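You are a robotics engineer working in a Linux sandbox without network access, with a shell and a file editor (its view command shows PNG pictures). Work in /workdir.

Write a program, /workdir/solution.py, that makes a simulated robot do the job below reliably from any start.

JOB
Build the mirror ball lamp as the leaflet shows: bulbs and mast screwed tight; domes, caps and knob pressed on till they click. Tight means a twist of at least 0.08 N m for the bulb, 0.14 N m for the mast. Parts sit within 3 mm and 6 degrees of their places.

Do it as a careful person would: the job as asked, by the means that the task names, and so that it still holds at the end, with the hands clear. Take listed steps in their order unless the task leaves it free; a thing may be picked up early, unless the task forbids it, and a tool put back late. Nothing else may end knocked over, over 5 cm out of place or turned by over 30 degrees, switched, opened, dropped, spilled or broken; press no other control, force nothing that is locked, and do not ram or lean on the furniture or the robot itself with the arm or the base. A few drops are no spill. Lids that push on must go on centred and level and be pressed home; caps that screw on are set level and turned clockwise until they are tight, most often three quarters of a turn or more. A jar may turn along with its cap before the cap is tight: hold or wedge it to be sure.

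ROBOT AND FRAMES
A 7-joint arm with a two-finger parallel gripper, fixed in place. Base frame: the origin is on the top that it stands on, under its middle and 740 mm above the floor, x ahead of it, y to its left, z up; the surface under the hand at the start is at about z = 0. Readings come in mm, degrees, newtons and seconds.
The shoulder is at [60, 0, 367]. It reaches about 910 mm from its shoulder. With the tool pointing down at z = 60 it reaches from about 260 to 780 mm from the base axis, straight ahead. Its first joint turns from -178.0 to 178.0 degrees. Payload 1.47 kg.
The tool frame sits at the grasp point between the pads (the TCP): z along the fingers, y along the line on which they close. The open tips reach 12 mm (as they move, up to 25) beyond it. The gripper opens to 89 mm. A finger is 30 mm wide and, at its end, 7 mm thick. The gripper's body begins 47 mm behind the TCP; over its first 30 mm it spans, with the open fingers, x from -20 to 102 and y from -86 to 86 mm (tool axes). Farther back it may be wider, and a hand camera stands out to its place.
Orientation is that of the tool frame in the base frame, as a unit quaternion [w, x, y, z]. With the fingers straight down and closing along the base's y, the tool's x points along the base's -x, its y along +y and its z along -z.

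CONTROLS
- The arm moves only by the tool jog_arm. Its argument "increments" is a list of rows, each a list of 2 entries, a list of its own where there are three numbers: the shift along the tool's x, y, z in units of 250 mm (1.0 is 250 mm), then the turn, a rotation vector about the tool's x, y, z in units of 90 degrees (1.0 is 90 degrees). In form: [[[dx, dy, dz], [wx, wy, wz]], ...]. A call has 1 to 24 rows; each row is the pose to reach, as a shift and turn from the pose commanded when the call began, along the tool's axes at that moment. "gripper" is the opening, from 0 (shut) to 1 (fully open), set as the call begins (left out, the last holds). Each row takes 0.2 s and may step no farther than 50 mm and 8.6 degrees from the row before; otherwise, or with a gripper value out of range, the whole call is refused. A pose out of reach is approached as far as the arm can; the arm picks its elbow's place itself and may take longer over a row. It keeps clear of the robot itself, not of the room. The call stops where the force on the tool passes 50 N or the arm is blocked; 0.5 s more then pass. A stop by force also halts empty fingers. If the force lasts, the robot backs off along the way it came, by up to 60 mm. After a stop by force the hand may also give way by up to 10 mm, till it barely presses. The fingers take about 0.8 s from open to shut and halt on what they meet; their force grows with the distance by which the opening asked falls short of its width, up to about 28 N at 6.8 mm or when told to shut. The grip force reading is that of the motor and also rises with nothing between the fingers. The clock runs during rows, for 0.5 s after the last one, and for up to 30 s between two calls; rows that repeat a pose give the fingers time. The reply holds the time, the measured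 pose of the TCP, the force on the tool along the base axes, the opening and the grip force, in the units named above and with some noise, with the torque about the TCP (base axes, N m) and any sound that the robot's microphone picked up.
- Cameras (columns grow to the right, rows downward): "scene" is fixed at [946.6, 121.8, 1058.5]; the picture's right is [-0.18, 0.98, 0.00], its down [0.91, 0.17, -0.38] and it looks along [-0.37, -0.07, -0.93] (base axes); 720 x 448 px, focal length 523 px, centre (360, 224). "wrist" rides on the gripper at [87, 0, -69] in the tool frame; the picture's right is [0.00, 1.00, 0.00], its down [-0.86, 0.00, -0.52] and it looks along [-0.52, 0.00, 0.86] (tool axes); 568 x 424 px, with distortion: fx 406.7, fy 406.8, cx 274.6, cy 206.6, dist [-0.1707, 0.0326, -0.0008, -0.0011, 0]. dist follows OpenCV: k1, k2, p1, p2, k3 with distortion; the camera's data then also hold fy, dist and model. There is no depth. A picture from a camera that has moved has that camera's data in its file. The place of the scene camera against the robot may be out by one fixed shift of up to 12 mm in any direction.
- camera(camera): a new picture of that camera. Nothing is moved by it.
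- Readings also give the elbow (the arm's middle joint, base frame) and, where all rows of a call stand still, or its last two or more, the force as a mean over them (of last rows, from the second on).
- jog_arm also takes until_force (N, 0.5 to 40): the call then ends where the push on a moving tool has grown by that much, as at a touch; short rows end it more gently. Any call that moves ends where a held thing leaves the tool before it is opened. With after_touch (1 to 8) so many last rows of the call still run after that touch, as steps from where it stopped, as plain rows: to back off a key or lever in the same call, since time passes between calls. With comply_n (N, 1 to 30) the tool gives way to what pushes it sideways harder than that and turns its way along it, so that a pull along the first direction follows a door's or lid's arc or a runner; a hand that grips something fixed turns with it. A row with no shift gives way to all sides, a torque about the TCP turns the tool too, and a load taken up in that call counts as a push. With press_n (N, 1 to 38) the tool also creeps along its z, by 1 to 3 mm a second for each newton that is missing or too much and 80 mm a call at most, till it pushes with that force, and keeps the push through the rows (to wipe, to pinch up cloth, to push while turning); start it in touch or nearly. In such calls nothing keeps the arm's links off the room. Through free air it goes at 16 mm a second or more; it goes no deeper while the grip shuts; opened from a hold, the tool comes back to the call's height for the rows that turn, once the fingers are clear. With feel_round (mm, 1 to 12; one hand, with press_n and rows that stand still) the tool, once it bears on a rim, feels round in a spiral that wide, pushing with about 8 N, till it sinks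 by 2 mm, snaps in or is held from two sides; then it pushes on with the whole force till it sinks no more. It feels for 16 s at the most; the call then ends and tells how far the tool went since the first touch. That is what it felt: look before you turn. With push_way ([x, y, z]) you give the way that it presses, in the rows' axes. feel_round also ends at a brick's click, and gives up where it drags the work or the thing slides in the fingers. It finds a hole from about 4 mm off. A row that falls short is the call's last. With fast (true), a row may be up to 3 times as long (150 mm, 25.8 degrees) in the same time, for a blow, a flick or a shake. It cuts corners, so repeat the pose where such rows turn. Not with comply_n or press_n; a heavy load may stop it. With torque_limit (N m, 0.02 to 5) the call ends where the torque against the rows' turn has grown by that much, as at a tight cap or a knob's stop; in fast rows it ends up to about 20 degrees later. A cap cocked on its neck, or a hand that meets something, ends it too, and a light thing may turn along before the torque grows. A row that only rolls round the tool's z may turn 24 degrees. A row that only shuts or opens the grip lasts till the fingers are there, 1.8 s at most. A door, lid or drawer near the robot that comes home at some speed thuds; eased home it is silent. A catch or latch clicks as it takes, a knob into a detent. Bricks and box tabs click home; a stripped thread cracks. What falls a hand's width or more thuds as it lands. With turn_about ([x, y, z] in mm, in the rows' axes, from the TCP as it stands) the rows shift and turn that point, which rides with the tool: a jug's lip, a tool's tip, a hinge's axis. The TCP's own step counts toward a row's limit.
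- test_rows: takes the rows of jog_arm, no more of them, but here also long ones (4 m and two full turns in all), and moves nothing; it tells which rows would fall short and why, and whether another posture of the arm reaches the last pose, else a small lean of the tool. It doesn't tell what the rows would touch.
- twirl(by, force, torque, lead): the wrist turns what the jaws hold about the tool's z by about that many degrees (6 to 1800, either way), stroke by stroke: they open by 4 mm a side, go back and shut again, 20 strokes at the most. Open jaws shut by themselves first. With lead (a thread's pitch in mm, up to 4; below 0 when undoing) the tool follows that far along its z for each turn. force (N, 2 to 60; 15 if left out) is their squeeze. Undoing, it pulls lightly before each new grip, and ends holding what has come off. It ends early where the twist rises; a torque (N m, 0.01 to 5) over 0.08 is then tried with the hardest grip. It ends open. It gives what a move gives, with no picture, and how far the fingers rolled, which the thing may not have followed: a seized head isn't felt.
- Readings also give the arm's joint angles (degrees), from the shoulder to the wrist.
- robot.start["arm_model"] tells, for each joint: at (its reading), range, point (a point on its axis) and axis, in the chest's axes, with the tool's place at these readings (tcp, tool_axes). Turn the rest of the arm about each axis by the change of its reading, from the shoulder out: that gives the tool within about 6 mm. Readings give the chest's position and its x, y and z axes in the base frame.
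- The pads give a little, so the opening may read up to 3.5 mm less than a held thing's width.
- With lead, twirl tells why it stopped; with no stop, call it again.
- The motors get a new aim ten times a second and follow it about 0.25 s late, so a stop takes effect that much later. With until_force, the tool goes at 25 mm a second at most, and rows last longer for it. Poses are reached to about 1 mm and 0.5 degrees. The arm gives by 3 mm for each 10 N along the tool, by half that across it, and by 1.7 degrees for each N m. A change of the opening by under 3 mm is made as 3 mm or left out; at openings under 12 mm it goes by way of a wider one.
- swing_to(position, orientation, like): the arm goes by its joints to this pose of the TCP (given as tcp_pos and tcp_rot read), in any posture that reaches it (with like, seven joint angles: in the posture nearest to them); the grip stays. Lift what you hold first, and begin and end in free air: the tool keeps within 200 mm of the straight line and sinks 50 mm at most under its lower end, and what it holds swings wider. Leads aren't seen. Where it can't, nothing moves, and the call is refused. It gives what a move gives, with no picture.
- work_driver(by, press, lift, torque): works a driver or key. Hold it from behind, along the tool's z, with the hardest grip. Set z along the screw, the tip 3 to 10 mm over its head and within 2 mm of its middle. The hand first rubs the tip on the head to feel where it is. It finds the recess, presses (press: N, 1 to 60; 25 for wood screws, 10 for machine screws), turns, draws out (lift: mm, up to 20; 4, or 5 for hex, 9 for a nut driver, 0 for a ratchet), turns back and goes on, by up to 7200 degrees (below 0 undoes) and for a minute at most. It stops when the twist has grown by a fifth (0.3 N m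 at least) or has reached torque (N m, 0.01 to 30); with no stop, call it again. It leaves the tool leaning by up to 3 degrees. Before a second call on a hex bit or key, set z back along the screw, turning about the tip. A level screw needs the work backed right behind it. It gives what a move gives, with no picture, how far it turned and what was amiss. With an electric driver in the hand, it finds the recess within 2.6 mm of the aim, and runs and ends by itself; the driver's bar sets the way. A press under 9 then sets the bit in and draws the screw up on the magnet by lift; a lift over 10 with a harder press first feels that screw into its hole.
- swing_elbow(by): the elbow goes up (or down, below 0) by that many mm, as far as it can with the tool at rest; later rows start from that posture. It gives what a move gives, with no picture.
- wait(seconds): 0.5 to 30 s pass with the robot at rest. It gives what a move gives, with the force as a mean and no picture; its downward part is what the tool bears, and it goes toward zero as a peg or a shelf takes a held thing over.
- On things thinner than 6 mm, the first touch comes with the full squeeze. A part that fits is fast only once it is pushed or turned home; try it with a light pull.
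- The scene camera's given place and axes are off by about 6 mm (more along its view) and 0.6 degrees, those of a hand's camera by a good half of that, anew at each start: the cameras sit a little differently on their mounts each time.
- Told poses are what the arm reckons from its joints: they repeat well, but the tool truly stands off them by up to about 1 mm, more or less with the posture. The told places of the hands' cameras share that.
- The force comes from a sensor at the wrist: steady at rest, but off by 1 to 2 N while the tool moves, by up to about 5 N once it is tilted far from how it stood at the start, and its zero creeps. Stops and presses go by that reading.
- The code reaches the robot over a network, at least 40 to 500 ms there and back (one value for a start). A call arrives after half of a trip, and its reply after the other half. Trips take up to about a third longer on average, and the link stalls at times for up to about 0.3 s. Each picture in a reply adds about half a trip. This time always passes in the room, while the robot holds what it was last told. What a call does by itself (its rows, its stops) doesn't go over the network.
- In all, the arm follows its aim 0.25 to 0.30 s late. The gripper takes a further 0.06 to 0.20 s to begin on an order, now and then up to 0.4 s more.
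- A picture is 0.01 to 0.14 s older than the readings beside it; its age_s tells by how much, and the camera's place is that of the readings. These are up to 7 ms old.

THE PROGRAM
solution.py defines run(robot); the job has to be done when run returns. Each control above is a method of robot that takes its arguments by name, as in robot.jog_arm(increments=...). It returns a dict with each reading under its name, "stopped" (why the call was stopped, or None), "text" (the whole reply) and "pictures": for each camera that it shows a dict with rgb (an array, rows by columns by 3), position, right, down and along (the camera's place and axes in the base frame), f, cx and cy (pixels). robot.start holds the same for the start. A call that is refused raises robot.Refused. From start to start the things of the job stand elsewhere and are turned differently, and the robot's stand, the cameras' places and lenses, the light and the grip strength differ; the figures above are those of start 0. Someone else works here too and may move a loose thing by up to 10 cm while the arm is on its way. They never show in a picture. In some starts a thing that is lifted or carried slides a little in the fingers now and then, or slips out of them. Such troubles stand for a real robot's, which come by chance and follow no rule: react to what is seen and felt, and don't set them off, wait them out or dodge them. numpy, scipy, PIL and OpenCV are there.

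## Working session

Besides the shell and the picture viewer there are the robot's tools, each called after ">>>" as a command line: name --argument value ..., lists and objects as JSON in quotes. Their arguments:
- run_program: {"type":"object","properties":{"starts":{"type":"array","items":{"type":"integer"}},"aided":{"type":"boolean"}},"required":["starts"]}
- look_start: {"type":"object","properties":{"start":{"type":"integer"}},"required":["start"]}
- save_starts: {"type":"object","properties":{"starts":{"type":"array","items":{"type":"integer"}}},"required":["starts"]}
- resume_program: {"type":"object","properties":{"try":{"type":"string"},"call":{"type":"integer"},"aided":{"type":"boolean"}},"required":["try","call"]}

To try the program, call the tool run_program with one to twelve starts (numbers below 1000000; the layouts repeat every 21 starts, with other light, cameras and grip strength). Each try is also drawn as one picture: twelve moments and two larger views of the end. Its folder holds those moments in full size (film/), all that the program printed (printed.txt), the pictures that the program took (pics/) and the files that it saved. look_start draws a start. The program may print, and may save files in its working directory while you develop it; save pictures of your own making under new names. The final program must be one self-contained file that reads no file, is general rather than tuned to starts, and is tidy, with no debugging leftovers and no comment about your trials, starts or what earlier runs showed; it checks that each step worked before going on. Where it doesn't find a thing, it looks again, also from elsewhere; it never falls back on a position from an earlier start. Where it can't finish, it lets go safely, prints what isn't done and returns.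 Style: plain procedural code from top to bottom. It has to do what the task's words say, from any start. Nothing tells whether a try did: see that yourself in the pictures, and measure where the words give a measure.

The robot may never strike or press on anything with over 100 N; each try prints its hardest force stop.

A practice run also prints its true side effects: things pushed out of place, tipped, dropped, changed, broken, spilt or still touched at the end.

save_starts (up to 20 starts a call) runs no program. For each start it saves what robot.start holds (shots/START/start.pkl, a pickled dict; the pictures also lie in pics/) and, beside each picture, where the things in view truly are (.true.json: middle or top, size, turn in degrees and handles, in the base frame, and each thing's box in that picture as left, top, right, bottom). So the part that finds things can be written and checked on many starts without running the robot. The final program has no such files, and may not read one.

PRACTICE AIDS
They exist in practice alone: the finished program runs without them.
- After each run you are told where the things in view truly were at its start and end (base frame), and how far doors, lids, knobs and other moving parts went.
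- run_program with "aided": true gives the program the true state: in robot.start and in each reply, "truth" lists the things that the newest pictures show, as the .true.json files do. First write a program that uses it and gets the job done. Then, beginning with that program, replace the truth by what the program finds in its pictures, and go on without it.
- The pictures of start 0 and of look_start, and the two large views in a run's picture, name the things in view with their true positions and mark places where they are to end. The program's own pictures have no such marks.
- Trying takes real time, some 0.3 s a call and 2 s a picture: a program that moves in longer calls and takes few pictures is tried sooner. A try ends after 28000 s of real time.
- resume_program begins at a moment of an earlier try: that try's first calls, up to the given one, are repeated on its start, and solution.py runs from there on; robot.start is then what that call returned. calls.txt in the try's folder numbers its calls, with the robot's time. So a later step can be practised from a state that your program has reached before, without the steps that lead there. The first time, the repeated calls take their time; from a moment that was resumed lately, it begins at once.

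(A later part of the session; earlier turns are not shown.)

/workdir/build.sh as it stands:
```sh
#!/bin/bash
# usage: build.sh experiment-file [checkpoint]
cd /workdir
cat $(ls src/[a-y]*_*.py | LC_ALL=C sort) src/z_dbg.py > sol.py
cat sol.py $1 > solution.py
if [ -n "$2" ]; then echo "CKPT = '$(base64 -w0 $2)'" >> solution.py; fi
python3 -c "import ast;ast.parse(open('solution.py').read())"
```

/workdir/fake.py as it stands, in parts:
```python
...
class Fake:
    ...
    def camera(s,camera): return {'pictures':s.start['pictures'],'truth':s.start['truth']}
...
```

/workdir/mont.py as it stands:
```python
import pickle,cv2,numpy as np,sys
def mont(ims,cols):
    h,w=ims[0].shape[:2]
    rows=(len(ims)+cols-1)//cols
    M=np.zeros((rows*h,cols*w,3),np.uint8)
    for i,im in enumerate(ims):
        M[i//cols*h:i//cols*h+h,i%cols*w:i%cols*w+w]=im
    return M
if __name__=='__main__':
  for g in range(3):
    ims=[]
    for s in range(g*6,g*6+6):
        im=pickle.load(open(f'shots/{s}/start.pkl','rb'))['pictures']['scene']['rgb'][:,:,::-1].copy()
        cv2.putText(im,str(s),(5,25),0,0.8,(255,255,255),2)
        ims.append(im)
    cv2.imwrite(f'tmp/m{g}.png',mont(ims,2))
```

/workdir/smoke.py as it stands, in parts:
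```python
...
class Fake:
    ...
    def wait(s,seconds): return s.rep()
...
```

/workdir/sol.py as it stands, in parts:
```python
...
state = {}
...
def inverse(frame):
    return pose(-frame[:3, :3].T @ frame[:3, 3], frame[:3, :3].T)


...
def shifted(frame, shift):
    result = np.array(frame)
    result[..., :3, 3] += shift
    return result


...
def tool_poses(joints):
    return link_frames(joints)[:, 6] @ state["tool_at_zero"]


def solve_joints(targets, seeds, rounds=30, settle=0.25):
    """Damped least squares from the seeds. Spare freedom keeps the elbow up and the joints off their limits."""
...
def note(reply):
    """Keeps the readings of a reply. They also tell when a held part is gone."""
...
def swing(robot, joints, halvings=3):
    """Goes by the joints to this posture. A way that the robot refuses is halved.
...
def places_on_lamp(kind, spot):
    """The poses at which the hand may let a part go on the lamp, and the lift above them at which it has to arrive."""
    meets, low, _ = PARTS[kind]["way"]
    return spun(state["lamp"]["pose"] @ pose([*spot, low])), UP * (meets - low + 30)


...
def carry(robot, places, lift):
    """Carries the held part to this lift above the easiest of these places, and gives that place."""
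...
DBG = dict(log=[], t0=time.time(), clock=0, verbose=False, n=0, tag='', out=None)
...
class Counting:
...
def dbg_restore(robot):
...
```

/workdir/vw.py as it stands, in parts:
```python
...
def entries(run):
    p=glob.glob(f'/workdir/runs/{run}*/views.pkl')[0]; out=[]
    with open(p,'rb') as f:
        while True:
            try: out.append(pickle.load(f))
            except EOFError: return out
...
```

View /workdir/tmp/o.png

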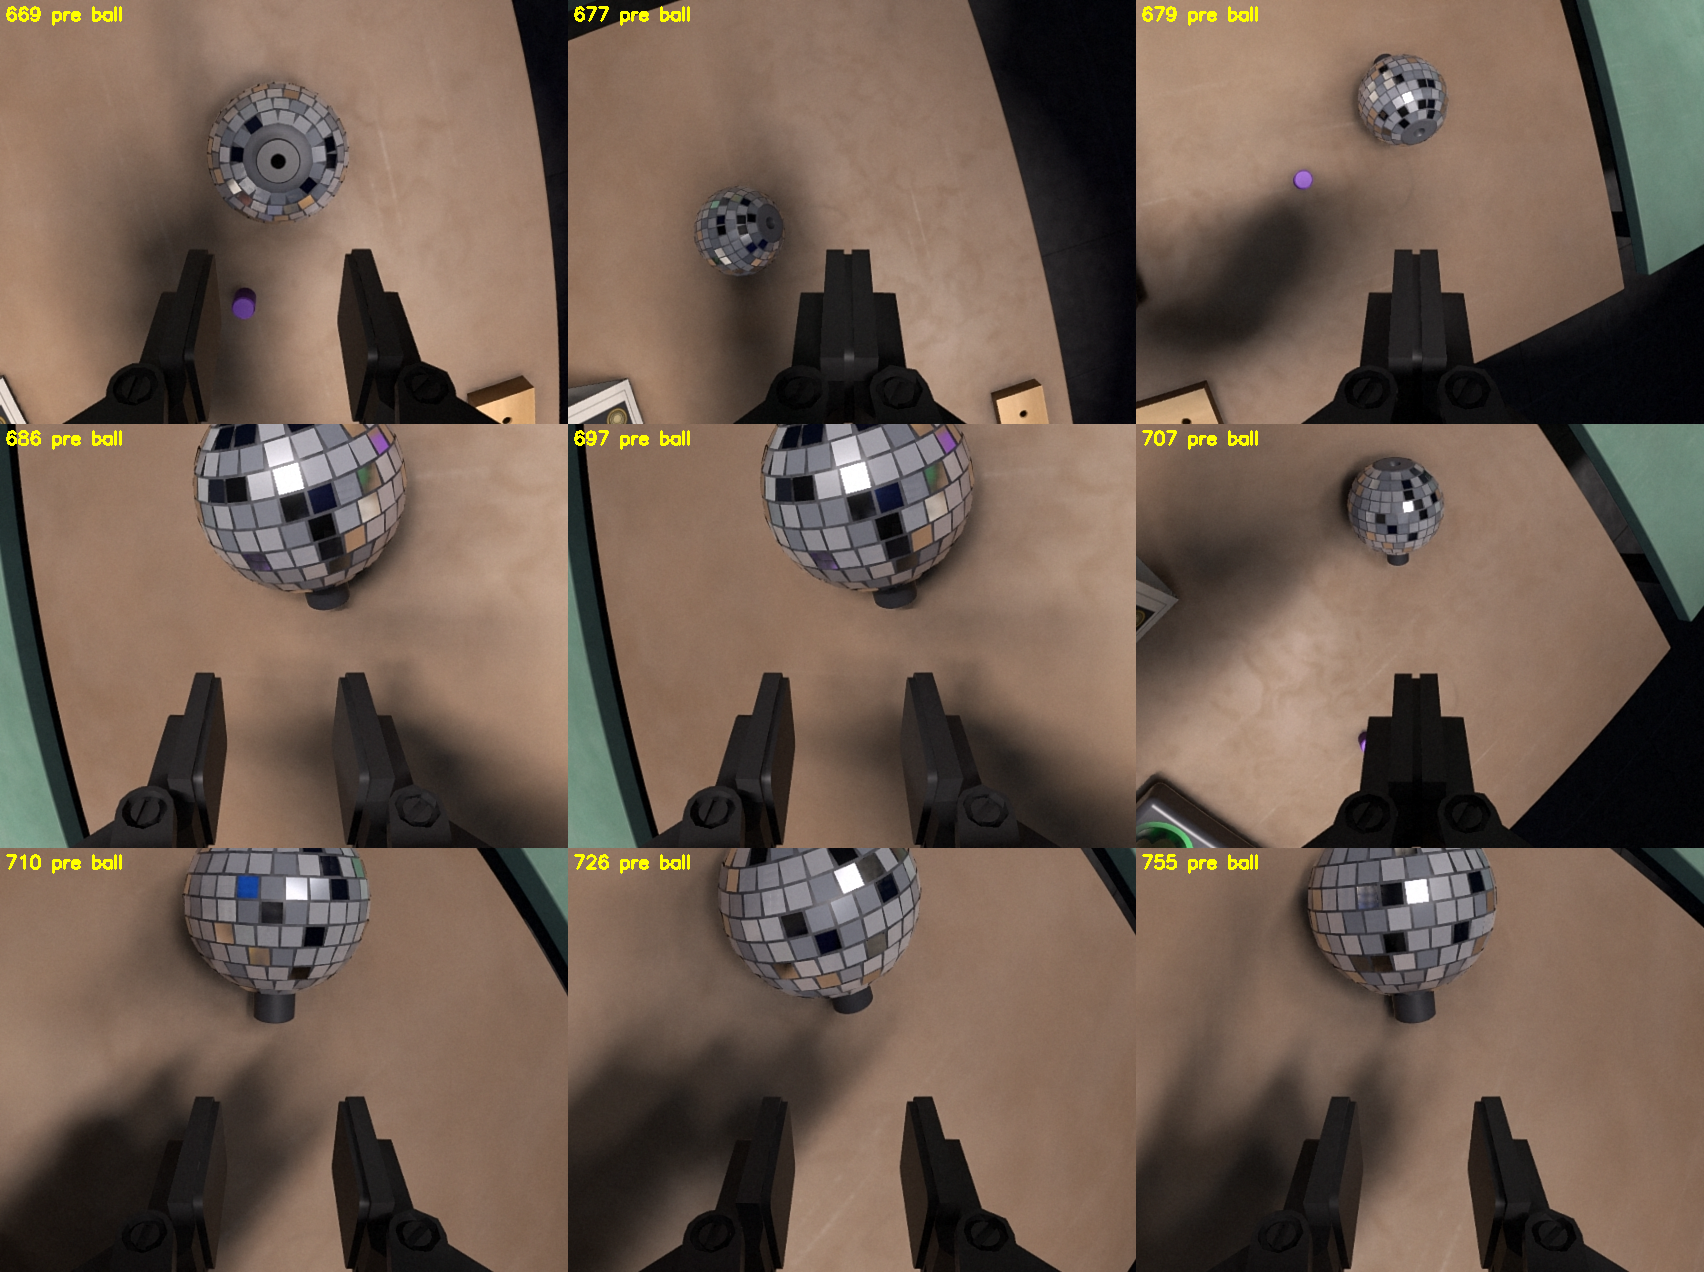

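```bash
cd /workdir && grep -n " lamp " runs/030_start115/dbg.txt | tail -22 | cut -c1-120; grep -n "heard" runs/030_start115/dbg.txt | tail -12 | cut -c1-170; cat > tmp/t1.py <<'EOF'
import pickle,numpy as np
import sol as S, vw
np.set_printoptions(precision=1,suppress=True,linewidth=200)
E=[e for e in vw.entries('030_start115') if e['n']==725][0]
S.state.update(E['state'])
ball=[t for t in S.state['things'] if t['kind']=='ball'][0]
print(S.state['joints'],S.state['tool'][:3,3], ball['pose'][:3,3])
tool=S.shifted(S.state['tool'],-S.UP*20)
q,_=S.solve_joints(tool[None],S.state['joints'][None],settle=0)
S.state.update(joints=q[0],tool=tool,held=ball,width=20,in_hand=S.inverse(tool)@S.shifted(ball['pose'],S.UP*60))
class R:
    Refused=KeyError
    def swing_to(self,**k):
        print('swing',np.array(k['position']),np.array(k['like']))
        j0=S.state['joints']; j1=np.array(k['like'])
        js=j0+np.linspace(0,1,7)[:,None]*(j1-j0)
        print(np.c_[S.tool_poses(js)[:,:3,3],js])
        raise SystemExit
S.carry(R(),*S.places_on_lamp('ball',S.STUD))
EOF
PYTHONPATH=.:$PYTHONPATH python3 tmp/t1.py; ls runs/031_start115/film
```

```text
143:300|633 lamp [0.28,-0.32,0.47] edges 0.95 share 0.49 1
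151:315|663 lamp [-0.17,0.12,0.05] edges 0.93 share 0.13 1
154:317|664 lamp [0.07,-0.02,-0.0] edges 0.93 share 0.12 1
158:330|682 lamp [-0.69,0.33,-0.04] edges 0.96 share 0.29 1
162:336|752 lamp [0.32,-0.67,-0.28] edges 0.94 share 0.43 1
183:374|827 lamp [-0.34,-0.05,0.6] edges 0.95 share 0.29 1
187:383|842 lamp [0.47,0.97,-0.45] edges 0.99 share 0.25 1
191:388|910 lamp [-0.45,-0.81,-0.4] edges 0.94 share 0.44 1
211:430|988 lamp [-0.03,0.17,0.71] edges 0.97 share 0.25 1
221:445|1014 lamp [0.0,1.1,-0.3] edges 0.97 share 0.49 1
226:453|1091 lamp [0.19,-0.5,-0.52] edges 0.95 share 0.36 1
238:470|1113 lamp [-0.22,-0.2,0.06] edges 0.96 share 0.37 1
254:504|1184 lamp [-0.57,0.34,0.1] edges 0.95 share 0.05 1
263:529|1216 lamp [-0.09,0.54,-0.06] edges 0.95 share 0.2 1
279:564|1283 lamp [-0.12,-0.51,0.61] edges 0.96 share 0.08 1
288:595|1321 lamp [0.37,-0.04,0.18] edges 0.93 share 0.27 1
297:612|1350 lamp [-0.4,-0.81,-0.16] edges 0.99 share 0.04 1
313:656|1419 lamp [-0.51,0.87,-0.42] edges 0.94 share 0.25 1
321:672|1452 lamp [0.09,0.2,-0.0] edges 0.97 share 0.07 1
330:699|1487 lamp [-0.26,-0.33,-0.04] edges 0.96 share 0.21 1
337:712|1507 lamp [0.47,0.89,0.27] edges 0.89 share 0.23 1
340:721|1521 lamp [-0.1,-0.02,-0.12] edges 0.89 share 0.22 1
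41:90|182    . z 72.8 F [-3.7,7.0,15.9] T [0.1,0.02,0.01] w 20.7 {'heard': 'snap'}
55:120|232    . z 77.6 F [-3.7,3.5,15.5] T [0.09,-0.03,-0.04] w 24.1 {'heard': 'snap'}
260:519|1206    . z 87.5 F [-1.8,6.0,22.4] T [0.02,0.03,0.01] w 50.1 {'heard': 'snap'}
285:581|1307    . z 89.6 F [-5.6,5.4,22.1] T [0.17,-0.07,0.21] w 50.1 {'heard': 'snap'}
310:643|1406    . z 91.0 F [-8.1,6.7,23.0] T [0.29,-0.22,0.03] w 50.4 {'heard': 'snap'}
327:687|1475    . z 85.3 F [-5.9,2.3,24.3] T [0.53,0.1,-0.13] w 50.1 {'heard': 'snap'}
347:733|1541    . z 205.9 F [-2.2,-0.1,-9.6] T [0.12,-0.21,0.0] w 0.0 {'stopped': 'the held thing left the tool','heard': 'thud'}
350:734|1542    . z 71.1 F [-0.5,0.6,-6.4] T [0.14,0.03,-0.02] w 0.0 {'stopped': 'the arm was blocked','heard': 'pop'}
[ -43.4   41.    -0.3   82.6    0.2   56.6 -148.5] [ 520.1 -437.7  181.2] [ 521.  -436.5   -0. ]
0|0 carry 1.6
swing [ 543.1 -459.5  332.6] [ -43.4   27.7   -0.2   83.2    0.3   54.3 -148.5]
[[ 520.1 -437.7  161.2  -43.4   42.7   -0.2   83.2    0.3   54.3 -148.5]
 [ 526.2 -443.5  189.1  -43.4   40.2   -0.2   83.2    0.3   54.3 -148.5]
 [ 531.4 -448.4  217.3  -43.4   37.7   -0.2   83.2    0.3   54.3 -148.5]
 [ 535.7 -452.4  245.9  -43.4   35.2   -0.2   83.2    0.3   54.3 -148.5]
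 [ 539.1 -455.6  274.6  -43.4   32.7   -0.2   83.2    0.3   54.3 -148.5]
 [ 541.5 -458.   303.5  -43.4   30.2   -0.2   83.2    0.3   54.3 -148.5]
 [ 543.1 -459.5  332.6  -43.4   27.7   -0.2   83.2    0.3   54.3 -148.5]]
00_0s.png
01_36s.png
02_80s.png
03_154s.png
04_218s.png
05_304s.png
06_380s.png
07_570s.png
08_907s.png
09_1198s.png
10_1328s.png
11_1530s.png
```

```bash
cd /workdir && cat > exp.py <<'EOF'
def run(robot):
    r = robot.start
    print(r['clock'], r['tcp_pos'], r['ft_force'], r['joint angles'])
    for i in range(14):
        r = robot.camera(camera='scene')
        print(r.get('clock'), r.get('tcp_pos'), r.get('ft_force'), r.get('joint angles'), r.get('heard'), r['text'][:100].replace('\n', ' ') if i == 0 else '')
    for i in range(3):
        r = robot.wait(seconds=0.5)
        print(r.get('clock'), r.get('tcp_pos'), r.get('ft_force'), r.get('joint angles'), r.get('heard'))
EOF
./build.sh exp.py
```

```text
(no output)
```

>>> resume_program --try "030_start115" --call 731

```text
start 115: the program ran to its end; ended at 1532 s after 17 calls; force stops 0; side effects: none; picture: runs/032_start115/film.png
truly, at the start (base frame, mm): lamp base middle [318.0, -389.0, 33.0], turned -45.0 degrees; reflector middle [40.0, -400.0, 8.0], turned 82.0 degrees; reflector middle [110.0, -211.0, 8.0], turned 3.0 degrees; reflector middle [62.0, -281.0, 8.0], turned 120.0 degrees; reflector middle [-2.0, -327.0, 8.0], turned -101.0 degrees; fuse middle [276.0, -594.0, 21.0], turned -45.0 degrees; collar middle [186.0, -598.0, 7.0], turned 44.0 degrees; mirror ball middle [519.0, -438.0, 45.0], turned 151.0 degrees; bulb middle [286.0, -548.0, 13.0], turned 44.0 degrees; red dome middle [283.0, -196.0, 25.0], turned 113.0 degrees; bulb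 middle [73.0, -470.0, 13.0], turned -150.0 degrees; yellow dome middle [489.0, -556.0, 25.0], turned -141.0 degrees; bulb middle [146.0, -342.0, 13.0], turned -148.0 degrees; green dome middle [-83.0, -262.0, 25.0], turned 93.0 degrees; bulb middle [383.0, -579.0, 13.0], turned 79.0 degrees; blue dome middle [181.0, -126.0, 25.0], turned 93.0 degrees
truly, at the end (base frame, mm): lamp base middle [317.0, -387.0, 33.0], turned -45.0 degrees; collar middle [317.0, -387.0, 99.0], turned 72.0 degrees; mirror ball middle [450.0, -462.0, 43.0], turned 135.0 degrees; red dome middle [229.0, -376.0, 78.0], turned -149.0 degrees; yellow dome middle [321.0, -476.0, 81.0], turned -149.0 degrees; green dome middle [405.0, -398.0, 78.0], turned 96.0 degrees; blue dome middle [307.0, -298.0, 78.0], turned -23.0 degrees; fuse cap middle [365.0, -339.0, 62.0], turned 150.0 degrees; speed knob middle [269.0, -435.0, 53.0], turned 133.0 degrees; mast middle [317.0, -387.0, 128.0], turned -145.0 degrees; tip cap middle [494.0, -355.0, 9.0], turned -9.0 degrees; leaflet middle [525.0, -192.0, 133.0], turned -48.0 degrees; bulb rack middle [193.0, -511.0, 9.0], turned -45.0 degrees
1526.5 [477.8, -459.4, 235.7] [4.1, -0.3, -8.8] [-47.1, 33.3, -2.0, 86.3, 4.7, 59.5, -138.2]
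None None None None None taken
None None None None None 
None None None None None 
None None None None None 
None None None None None 
None None None None None 
None None None None None 
None None None None None 
None None None None None 
None None None None None 
None None None None None 
None None None None None 
None None None None None 
None None None None None 
1529.6 [481.6, -475.3, 322.7] [-1.0, -0.3, 0.8] [-47.6, 25.5, -2.3, 86.4, 5.0, 58.8, -138.8] None
1530.7 [481.6, -475.3, 322.7] [-1.0, -0.2, 0.8] [-47.6, 25.5, -2.3, 86.4, 5.0, 58.8, -138.8] None
1531.8 [481.6, -475.3, 322.7] [-1.0, -0.3, 0.8] [-47.6, 25.5, -2.3, 86.4, 5.0, 58.8, -138.8] None
```

```bash
cd /workdir && ls runs/032_start115/pics | head -40; cat > tmp/t2.py <<'EOF'
import cv2,glob
from mont import mont
fs=sorted(glob.glob('runs/032_start115/pics/*scene.png'))[-14:]
ims=[cv2.imread(f)[40:400,140:620] for f in fs[:12]]
cv2.imwrite('tmp/o.png',mont(ims,4))
EOF
PYTHONPATH=.:$PYTHONPATH python3 tmp/t2.py; cat runs/032_start115/calls.txt | tail -22 | head -12
```

```text
787_scene.json
787_scene.png
788_scene.json
788_scene.png
789_scene.json
789_scene.png
790_scene.json
790_scene.png
791_scene.json
791_scene.png
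792_scene.json
792_scene.png
793_scene.json
793_scene.png
794_scene.json
794_scene.png
795_scene.json
795_scene.png
796_scene.json
796_scene.png
797_scene.json
797_scene.png
798_scene.json
798_scene.png
799_scene.json
799_scene.png
800_scene.json
800_scene.png
727 1535.7 s jog_arm
728 1536.7 s wait
729 1538.0 s jog_arm
730 1539.4 s jog_arm
731 1526.5 s swing_to
732 1526.6 s camera
733 1526.8 s camera
734 1526.9 s camera
735 1527.0 s camera
736 1527.2 s camera
737 1527.3 s camera
738 1527.5 s camera
```

View /workdir/tmp/o.png

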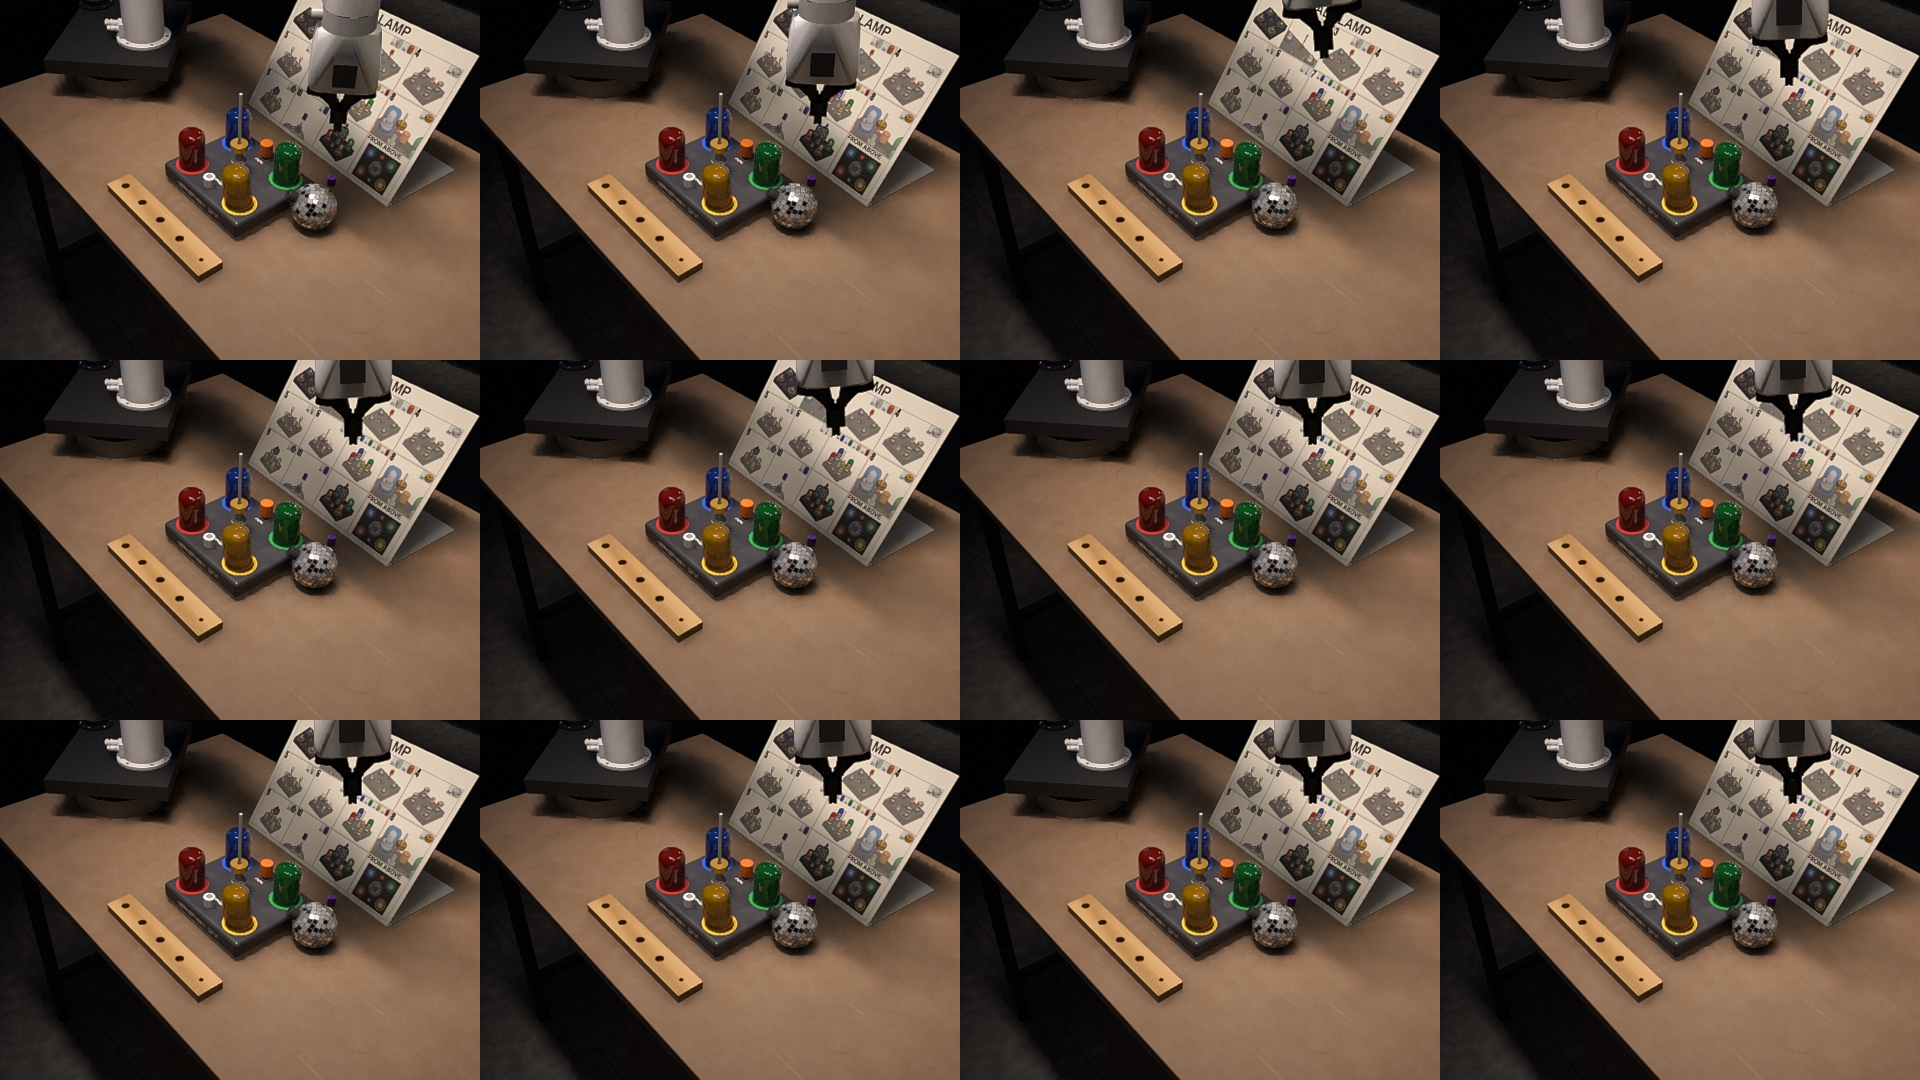

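```bash
cd /workdir && cat > exp.py <<'EOF'
def run(robot):
    robot = Counting(robot); dbg_restore(robot)
    r = robot.wait(seconds=1.5)
    print(r.get('clock'), r.get('tcp_pos'), r.get('ft_force'), r.get('joint angles'), r.get('heard'), r['stopped'])
    note(r)
    swing(robot, state['joints'] - [0, 15, 0, 0, 0, 0, 0])
    for j in (0, 3, 6):
        for d in (2, 5, 10, 20, 40):
            if j == 3 and d > 20: continue
            q = state['joints'].copy()
            t = DBG['clock']
            swing(robot, q - d * np.eye(7)[j] * (-1 if j == 6 else 1))
            t1 = DBG['clock']
            swing(robot, q)
            print(j, d, round(t1 - t, 1), round(DBG['clock'] - t1, 1))
EOF
./build.sh exp.py runs/030_start115/ckpt_733.pkl
```

```text
(no output)
```

>>> resume_program --try "030_start115" --call 731

```text
start 115: the program ran to its end; ended at 1565 s after 30 calls; force stops 0; side effects: none; picture: runs/033_start115/film.png
truly, at the start (base frame, mm): lamp base middle [318.0, -389.0, 33.0], turned -45.0 degrees; reflector middle [40.0, -400.0, 8.0], turned 82.0 degrees; reflector middle [110.0, -211.0, 8.0], turned 3.0 degrees; reflector middle [62.0, -281.0, 8.0], turned 120.0 degrees; reflector middle [-2.0, -327.0, 8.0], turned -101.0 degrees; fuse middle [276.0, -594.0, 21.0], turned -45.0 degrees; collar middle [186.0, -598.0, 7.0], turned 44.0 degrees; mirror ball middle [519.0, -438.0, 45.0], turned 151.0 degrees; bulb middle [286.0, -548.0, 13.0], turned 44.0 degrees; red dome middle [283.0, -196.0, 25.0], turned 113.0 degrees; bulb middle [73.0, -470.0, 13.0], turned -150.0 degrees; yellow dome middle [489.0, -556.0, 25.0], turned -141.0 degrees; bulb middle [146.0, -342.0, 13.0], turned -148.0 degrees; green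 dome middle [-83.0, -262.0, 25.0], turned 93.0 degrees; bulb middle [383.0, -579.0, 13.0], turned 79.0 degrees; blue dome middle [181.0, -126.0, 25.0], turned 93.0 degrees
truly, at the end (base frame, mm): lamp base middle [317.0, -387.0, 33.0], turned -45.0 degrees; collar middle [317.0, -387.0, 99.0], turned 72.0 degrees; mirror ball middle [450.0, -462.0, 43.0], turned 135.0 degrees; red dome middle [229.0, -376.0, 78.0], turned -149.0 degrees; yellow dome middle [321.0, -476.0, 81.0], turned -149.0 degrees; green dome middle [405.0, -398.0, 78.0], turned 96.0 degrees; blue dome middle [307.0, -298.0, 78.0], turned -23.0 degrees; fuse cap middle [365.0, -339.0, 62.0], turned 150.0 degrees; speed knob middle [269.0, -435.0, 53.0], turned 133.0 degrees; mast middle [317.0, -387.0, 128.0], turned -145.0 degrees; tip cap middle [494.0, -355.0, 9.0], turned -9.0 degrees
1528.6 [481.6, -475.3, 322.8] [-0.9, -0.2, 0.8] [-47.6, 25.5, -2.3, 86.4, 5.0, 58.8, -138.8] None None
0 2 0.9 1.0
0 5 0.9 1.0
0 10 1.0 1.0
0 20 1.4 1.3
0 40 2.4 2.5
3 2 1.6 0.9
3 5 0.9 1.0
3 10 1.0 1.0
3 20 2.1 2.0
6 2 0.9 0.8
6 5 1.0 0.9
6 10 1.0 1.1
6 20 1.2 1.2
6 40 1.6 1.7
```

```bash
cd /workdir && cat src/ib_raking.py src/c_room.py; cat smoke2.py
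```

```text
# ---------------------------------------------------------------- making parts easier to take

EASY = 12.0  # A part whose best grasp costs more than this is first moved to a better place.
# How far from the base's axis the fingers get round a part with ease, and where they no longer do at all.
WITHIN_REACH, OUT_OF_REACH = 850.0, 925.0


def loose(kind=None):
    return [thing for thing in state["things"]
            if thing["kind"] in PARTS and thing["seat"] is None and kind in (None, thing["kind"])]


def distance_out(thing):
    return np.linalg.norm(middle_of(thing["kind"], thing["pose"])[:2])


def cheapest(plans):
    """The first plan that is plainly good, or else the best of them all."""
    best = NO_PLAN
    for plan in plans:
        best = min(best, plan, key=lambda candidate: candidate["cost"])
        if best["cost"] < 8:
            break
    return best


def righted_places(thing):
    """Places at which a part stands; for one that is upside down, places close above which it is let go on its side."""
    return places_on_table(thing, 90) if thing["pose"][2, 2] > -0.7 else shifted(places_on_table(thing, 0), UP * 5)


def rearrange(robot, things, limit, easy=EASY):
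    """Moves one of these parts to a free spot, turning it toward upright if it can. Tells whether there was a way."""
    plan = cheapest(plan_grasp(thing, righted_places(thing), LIFT) for thing in things if "mouth" in PARTS[thing["kind"]])
    if plan["cost"] > easy:
        plan = min(plan, cheapest(plan_pinch(thing) for thing in things), key=lambda candidate: candidate["cost"])
    dbg('rearrange', plan_text(plan), 'places' in plan or DBG.get('pinch'))  # DBG
    if plan["cost"] >= limit:
        return False
    take(robot, plan)
    put_down(robot, plan["places"]) if "places" in plan else put_aside(robot)
    return True


def take_rake(robot, mast):
    """Takes the mast by its nut, with its rod pointing ahead of the fingers."""
    grips, slants, costs = grips_of("mast", MAST_NUT)
    ahead = np.isin(np.abs(slants), (130, 140, 150))
    for _ in range(3):
        if mast["pose"] is None:
            find_part(robot, mast)
        plans = rate_grasps(mast, grips[ahead], grip_width("mast", MAST_NUT))
        totals = costs[ahead] + [plan["cost"] for plan in plans]
        dbg('rake', plan_text(plans[totals.argmin()]), totals.min())  # DBG
        if np.isfinite(totals.min()):
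            return take(robot, plans[totals.argmin()])
        plan = plan_pinch(mast)
        if plan is NO_PLAN:
            break
        take(robot, plan)
        places = places_on_table(mast, resting_rises("mast", False)[0])
        put_down(robot, places[angle_between(places[:, :3, 2], places[:, :3, 3]) < 100])
    raise Trouble("there is no way to take the mast as a rake")


def sweeps(thing):
    """Poses of the mast with its rod low behind a part, and for each the way in which it sweeps the part nearer."""
    middle = middle_of(thing["kind"], thing["pose"]) * [1, 1, 0]
    body = place_balls(thing["pose"][None], part_balls(thing["kind"]))[0]
    places, ways = [], []
    for side, yaw, dip in itertools.product((-1, 1), range(12, 80, 6), (10, 18, 26)):
        along = turn(UP, side * yaw) @ unit(middle)
        way, axis = side * np.cross(UP, along), unit(along - UP * np.tan(np.radians(dip)))
        tip = middle + along * (24 - dip / 3) + UP * 5 - way * (((middle - body[:, :3]) @ way + body[:, 3]).max() + 12)
        places.append(pose(tip - axis * length_of("mast"), axes_from(axis)))
        ways.append(way)
    return spun(places, 10), np.repeat(ways, 36, axis=0)


def plan_sweep(thing):
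    """The best stroke of the held mast: its first pose, its shift, where the part ends, and the posture above it."""
    places, ways = sweeps(thing)
    tools, middle = places @ inverse(state["in_hand"]), middle_of(thing["kind"], thing["pose"])
    joints, costs = rate(tools, state["width"], state["width"], obstacles(), LIFT)
    usable = np.flatnonzero(np.isfinite(costs))
    if not len(usable):
        raise Trouble(f"the {thing['kind']} lies too far off")
    tools, ways, lengths = tools[usable], ways[usable], np.zeros(len(usable))
    for length in range(20, 200, 20):
        moved = np.concatenate([place_balls(shifted(tools, ways * length), loaded_hand()),
                                place_balls(shifted(np.tile(thing["pose"], (len(ways), 1, 1)), ways * length),
                                            part_balls(thing["kind"]))], axis=1)
        before = np.linalg.norm((middle + ways * (length - 40))[:, :2], axis=1)
        lengths[(lengths == length - 20) & (before > WITHIN_REACH - 30) & over_table(middle + ways * length, 10)
                & (clearance(moved, obstacles([thing]), table=False) > 4)] = length
    ends = middle + ways * (lengths[:, None] - 12)
    totals = costs[usable] + np.maximum(np.linalg.norm(ends[:, :2], axis=1), WITHIN_REACH - 30) / 4 + lengths / 40
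    best = totals.argmin()
    dbg('sweep', len(usable), 'cost', costs[usable][best], 'yaw', angle_between(ways[best], middle * [1, 1, 0]) - 90, 'length', lengths[best], 'from', distance_out(thing), 'to', np.linalg.norm(ends[best, :2]), 'tilt', angle_between(tools[best, :3, 2], -UP), 'roll', tools[best, 2, 1], joints[usable[best], 0])  # DBG
    return places[usable[best]], ways[best] * lengths[best], ends[best], joints[usable[best], 1]


def rake_in(robot, thing):
    """Sweeps a part that lies out of reach nearer with the rod of the mast."""
    take_rake(robot, loose("mast")[0])
    for _ in range(4):
        place, shift, end, above = plan_sweep(thing)
        travel(robot, above)
        DBG['tag'] = 'rake'  # DBG
        refit_held(take_view(robot))
        target = aim(place)
        try:
            move(robot, shifted(target, UP * 35), step=10)
            move(robot, target, step=5, until_force=8)
            move(robot, shifted(target, shift), step=8, until_force=8)
        finally:
            lose(thing)
            thing["near"] = end
            jog(robot, shifted(state["tool"], LIFT - unit(shift) * 8), step=10)
        find_part(robot, thing)
        if distance_out(thing) < WITHIN_REACH:
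            break
    put_aside(robot)


def clear_round(robot, thing):
    """Moves one of the loose parts that crowd this one out of the way. Tells whether there was a way."""
    body = place_balls(thing["pose"][None], part_balls(thing["kind"]))
    return rearrange(robot, [other for other in loose() if other["pose"] is not None and other is not thing
                             and not other["racked"] and clearance(body, [other], table=False)[0] < 45], np.inf)


# ---------------------------------------------------------------- the room: how far things are from the robot

FAR = 80.0  # Distances beyond this are not told apart.
LAMP_POSTS = [(spot, radius, top) for spot in SOCKETS.values() for radius, top in ((11, SOCKET_TOP), (22, 48))]
LAMP_POSTS += [(HOLDER, 8, 55), (SHAFT, 3, 55), (STUD, 3, 60), (STUD, 16, 48)]


def outside(beyond):
    """The distance to a solid, from how far a point lies beyond each of its faces."""
    return np.linalg.norm(np.maximum(beyond, 0), axis=-1) + np.minimum(beyond.max(axis=-1), 0)


def to_box(points, middle, half):
    return outside(np.abs(points - middle) - half)


def to_post(points, spot, radius, top):
    return outside(np.column_stack([np.linalg.norm(points[:, :2] - spot, axis=1) - radius, points[:, 2] - top]))


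def distance_to(kind, points):
    """From points in a thing's own frame to its surface; below 0 inside."""
    if kind == "lamp":
        return np.min([to_box(points, (0, 0, 0), (*PLATE_HALF, PLATE_TOP))] + [to_post(points, *post) for post in LAMP_POSTS], 0)
    if kind == "rack":
        return to_box(points, (RACK_MIDDLE, 0, 0), (*RACK_HALF, RACK_TOP))
    if kind == "leaflet":
        face = points @ unit([0, -LEAFLET_TOP, LEAFLET_BACK])
        return np.maximum(to_box(points, (0, 100, 0), (LEAFLET_HALF_WIDTH, 100, LEAFLET_TOP)), face) - 3
    corners = np.array([(0, 0)] + PARTS[kind]["outline"] + [(0, length_of(kind))], float)
    spots, sides = np.column_stack([np.hypot(points[:, 0], points[:, 1]), points[:, 2]]), np.diff(corners, axis=0)
    offsets = spots[:, None] - corners[:-1]
    along = np.clip((offsets * sides).sum(axis=2) / (sides ** 2).sum(axis=1), 0, 1)
    distance = np.linalg.norm(offsets - along[..., None] * sides, axis=2).min(axis=1)
    return np.where(spots[:, 0] < radius_of(kind, spots[:, 1]), -distance, distance)


def bounds_of(kind):
    """A ball round the thing, in its own frame."""
    if kind in PARTS:
        return np.array([0, 0, length_of(kind) / 2]), np.hypot(length_of(kind) / 2, radius_of(kind))
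    return {"lamp": ([0, 0, 20], 150), "rack": ([RACK_MIDDLE, 0, 0], 146), "leaflet": ([0, 100, 130], 270)}[kind]


def part_balls(kind):
    """Balls along a part's axis that fill it, in its own frame."""
    heights = np.linspace(0.5, length_of(kind) - 0.5, int(length_of(kind) / 9) + 2)
    radii = radius_of(kind, heights)
    if kind == "ball":
        return np.array([(0, 0, 38, 39), (0, 0, 82, 12)], float)
    inset = np.minimum(0.6 * radii, length_of(kind) / 2)
    return np.column_stack([0 * heights, 0 * heights, np.clip(heights, inset, length_of(kind) - inset), radii])


def obstacles(skip=()):
    return [thing for thing in state["things"] if thing["pose"] is not None and thing is not state["held"]
            and not any(thing is other for other in skip)]


def clearance(balls, things, table=True):
    """For each row of balls the least gap to these things and the table."""
    centres, radii = balls[..., :3].reshape(-1, 3), balls[..., 3].ravel()
    gaps = np.minimum(centres[:, 2] - radii, FAR) if table else np.full(len(radii), FAR)
    for thing in things:
        middle, size = bounds_of(thing["kind"])
        near = np.linalg.norm(centres - apply(thing["pose"], middle), axis=1) - size - radii < gaps
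        local = apply(inverse(thing["pose"]), centres[near])
        gaps[near] = np.minimum(gaps[near], distance_to(thing["kind"], local) - radii[near])
    return gaps.reshape(balls.shape[:-1]).min(axis=-1)


def stand_clearance(balls):
    """The same for the robot's own stand and column."""
    centres = balls[..., :3].reshape(-1, 3)
    distance = np.min([to_box(centres, (*STAND_MIDDLE, 80), (*STAND_HALF, 21)), to_post(centres, (0, 0), 102, 70),
                       to_post(centres, (0, 0), 85, 450), to_post(centres, STAND_POLE, 30, 2000)], axis=0)
    return (distance.reshape(balls.shape[:-1]) - balls[..., 3]).min(axis=-1)


def loaded_hand():
    """Balls that fill the hand and what it holds, in the tool frame."""
    balls = hand_balls(state["width"])
    if state["held"]:
        balls = np.vstack([balls, place_balls(state["in_hand"][None], part_balls(state["held"]["kind"]))[0]])
    return balls


def arm_clearance(joints, things):
    """How free the arm is of these things and the table. It keeps farther off its own column and the pole."""
    balls = arm_balls(joints)
    pole = np.linalg.norm(balls[..., :2] - STAND_POLE, axis=2) - balls[..., 3]
    forearm = balls[:, state["link_balls"][:, 0] > 4]
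    return np.min([clearance(balls, things), pole.min(axis=1) - 62, stand_clearance(forearm) - 32], axis=0)


def posture_clearance(joints):
    """How free the whole robot stands at these joint angles. Until the leaflet is found, it may be anywhere."""
    hand = place_balls(tool_poses(joints), loaded_hand())
    pole = np.linalg.norm(hand[..., :2] - STAND_POLE, axis=2) - hand[..., 3]
    gaps = np.min([clearance(hand, obstacles()), stand_clearance(hand), pole.min(axis=1) - 65,
                   arm_clearance(joints, obstacles())], axis=0)
    if state["leaflet"]["pose"] is None:
        balls = np.concatenate([hand, arm_balls(joints)], axis=1)
        gaps = np.minimum(gaps, (balls[..., 2] - balls[..., 3]).min(axis=1) - LEAFLET_TOP)
    return gaps


"""Kinematic dry run with parts in fallen poses."""
import sys
args=sys.argv[1:]; sys.argv=sys.argv[:1]
exec(open('smoke.py').read().replace("S.refit=S.refit_rack=lambda v,t:True","S.refit=S.refit_rack=lambda v,t,*a:True"))
S.dbg=lambda *a: d(*a) if a[0] in('TROUBLE','rearrange','=====') else None
S.look_at=lambda *a:None
def rf(v,t,*a):
    t['pose']=S.shifted(t['pose'],S.UP*(S.resting_pose(t['kind'],(0,0),90-S.angle_between(t['pose'][:3,2],S.UP),0)-t['pose'])[2,3]); return True
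S.refit=rf
class Stuck(Exception): pass
def lose(t): raise Stuck()
S.lose=lose
n=int(args[0]); rng=np.random.default_rng(int(args[1]))
CASES=[('fuse',0),('fuse',90),('knob',0),('knob',-90),('fuse cap',0),('fuse cap',-90),('reflector',0),('reflector',-90),('mast',90),('collar',0),('ball',0),('ball',-25),('top cap',0),('top cap',-90),('red dome',-90)]
for kind,rise in CASES:
    if args[2:] and kind not in args[2:]: continue
    known=setup(n); t0=time.time()
    for t in known: t.update(near=None,doubts=0,ends_known=True,racked=t['kind']=='fuse')
    r=Fake(); S.note(r.rep()); S.state['swung']=False
    for k,spot in S.STEPS:
        if k==kind: break
        t=S.loose(k)[0]; t.update(seat=S.pose([*spot,S.PARTS[k]['way'][2]]),racked=False); S.set_lamp(S.state['lamp']['pose'])
    for t in S.loose(kind)[1:]: S.state['things'][:]=[x for x in S.state['things'] if x is not t]
    t=S.loose(kind)[0]; t['racked']=False
    t['pose']=S.resting_pose(kind,S.free_spots(t)[1],rise,rng.uniform(0,360))
    print('##',kind,rise,flush=True)
    try: ok=S.do_step(r,kind,spot)
    except Stuck: ok='stuck'
    print('   ->',ok,round(time.time()-t0),flush=True)
```

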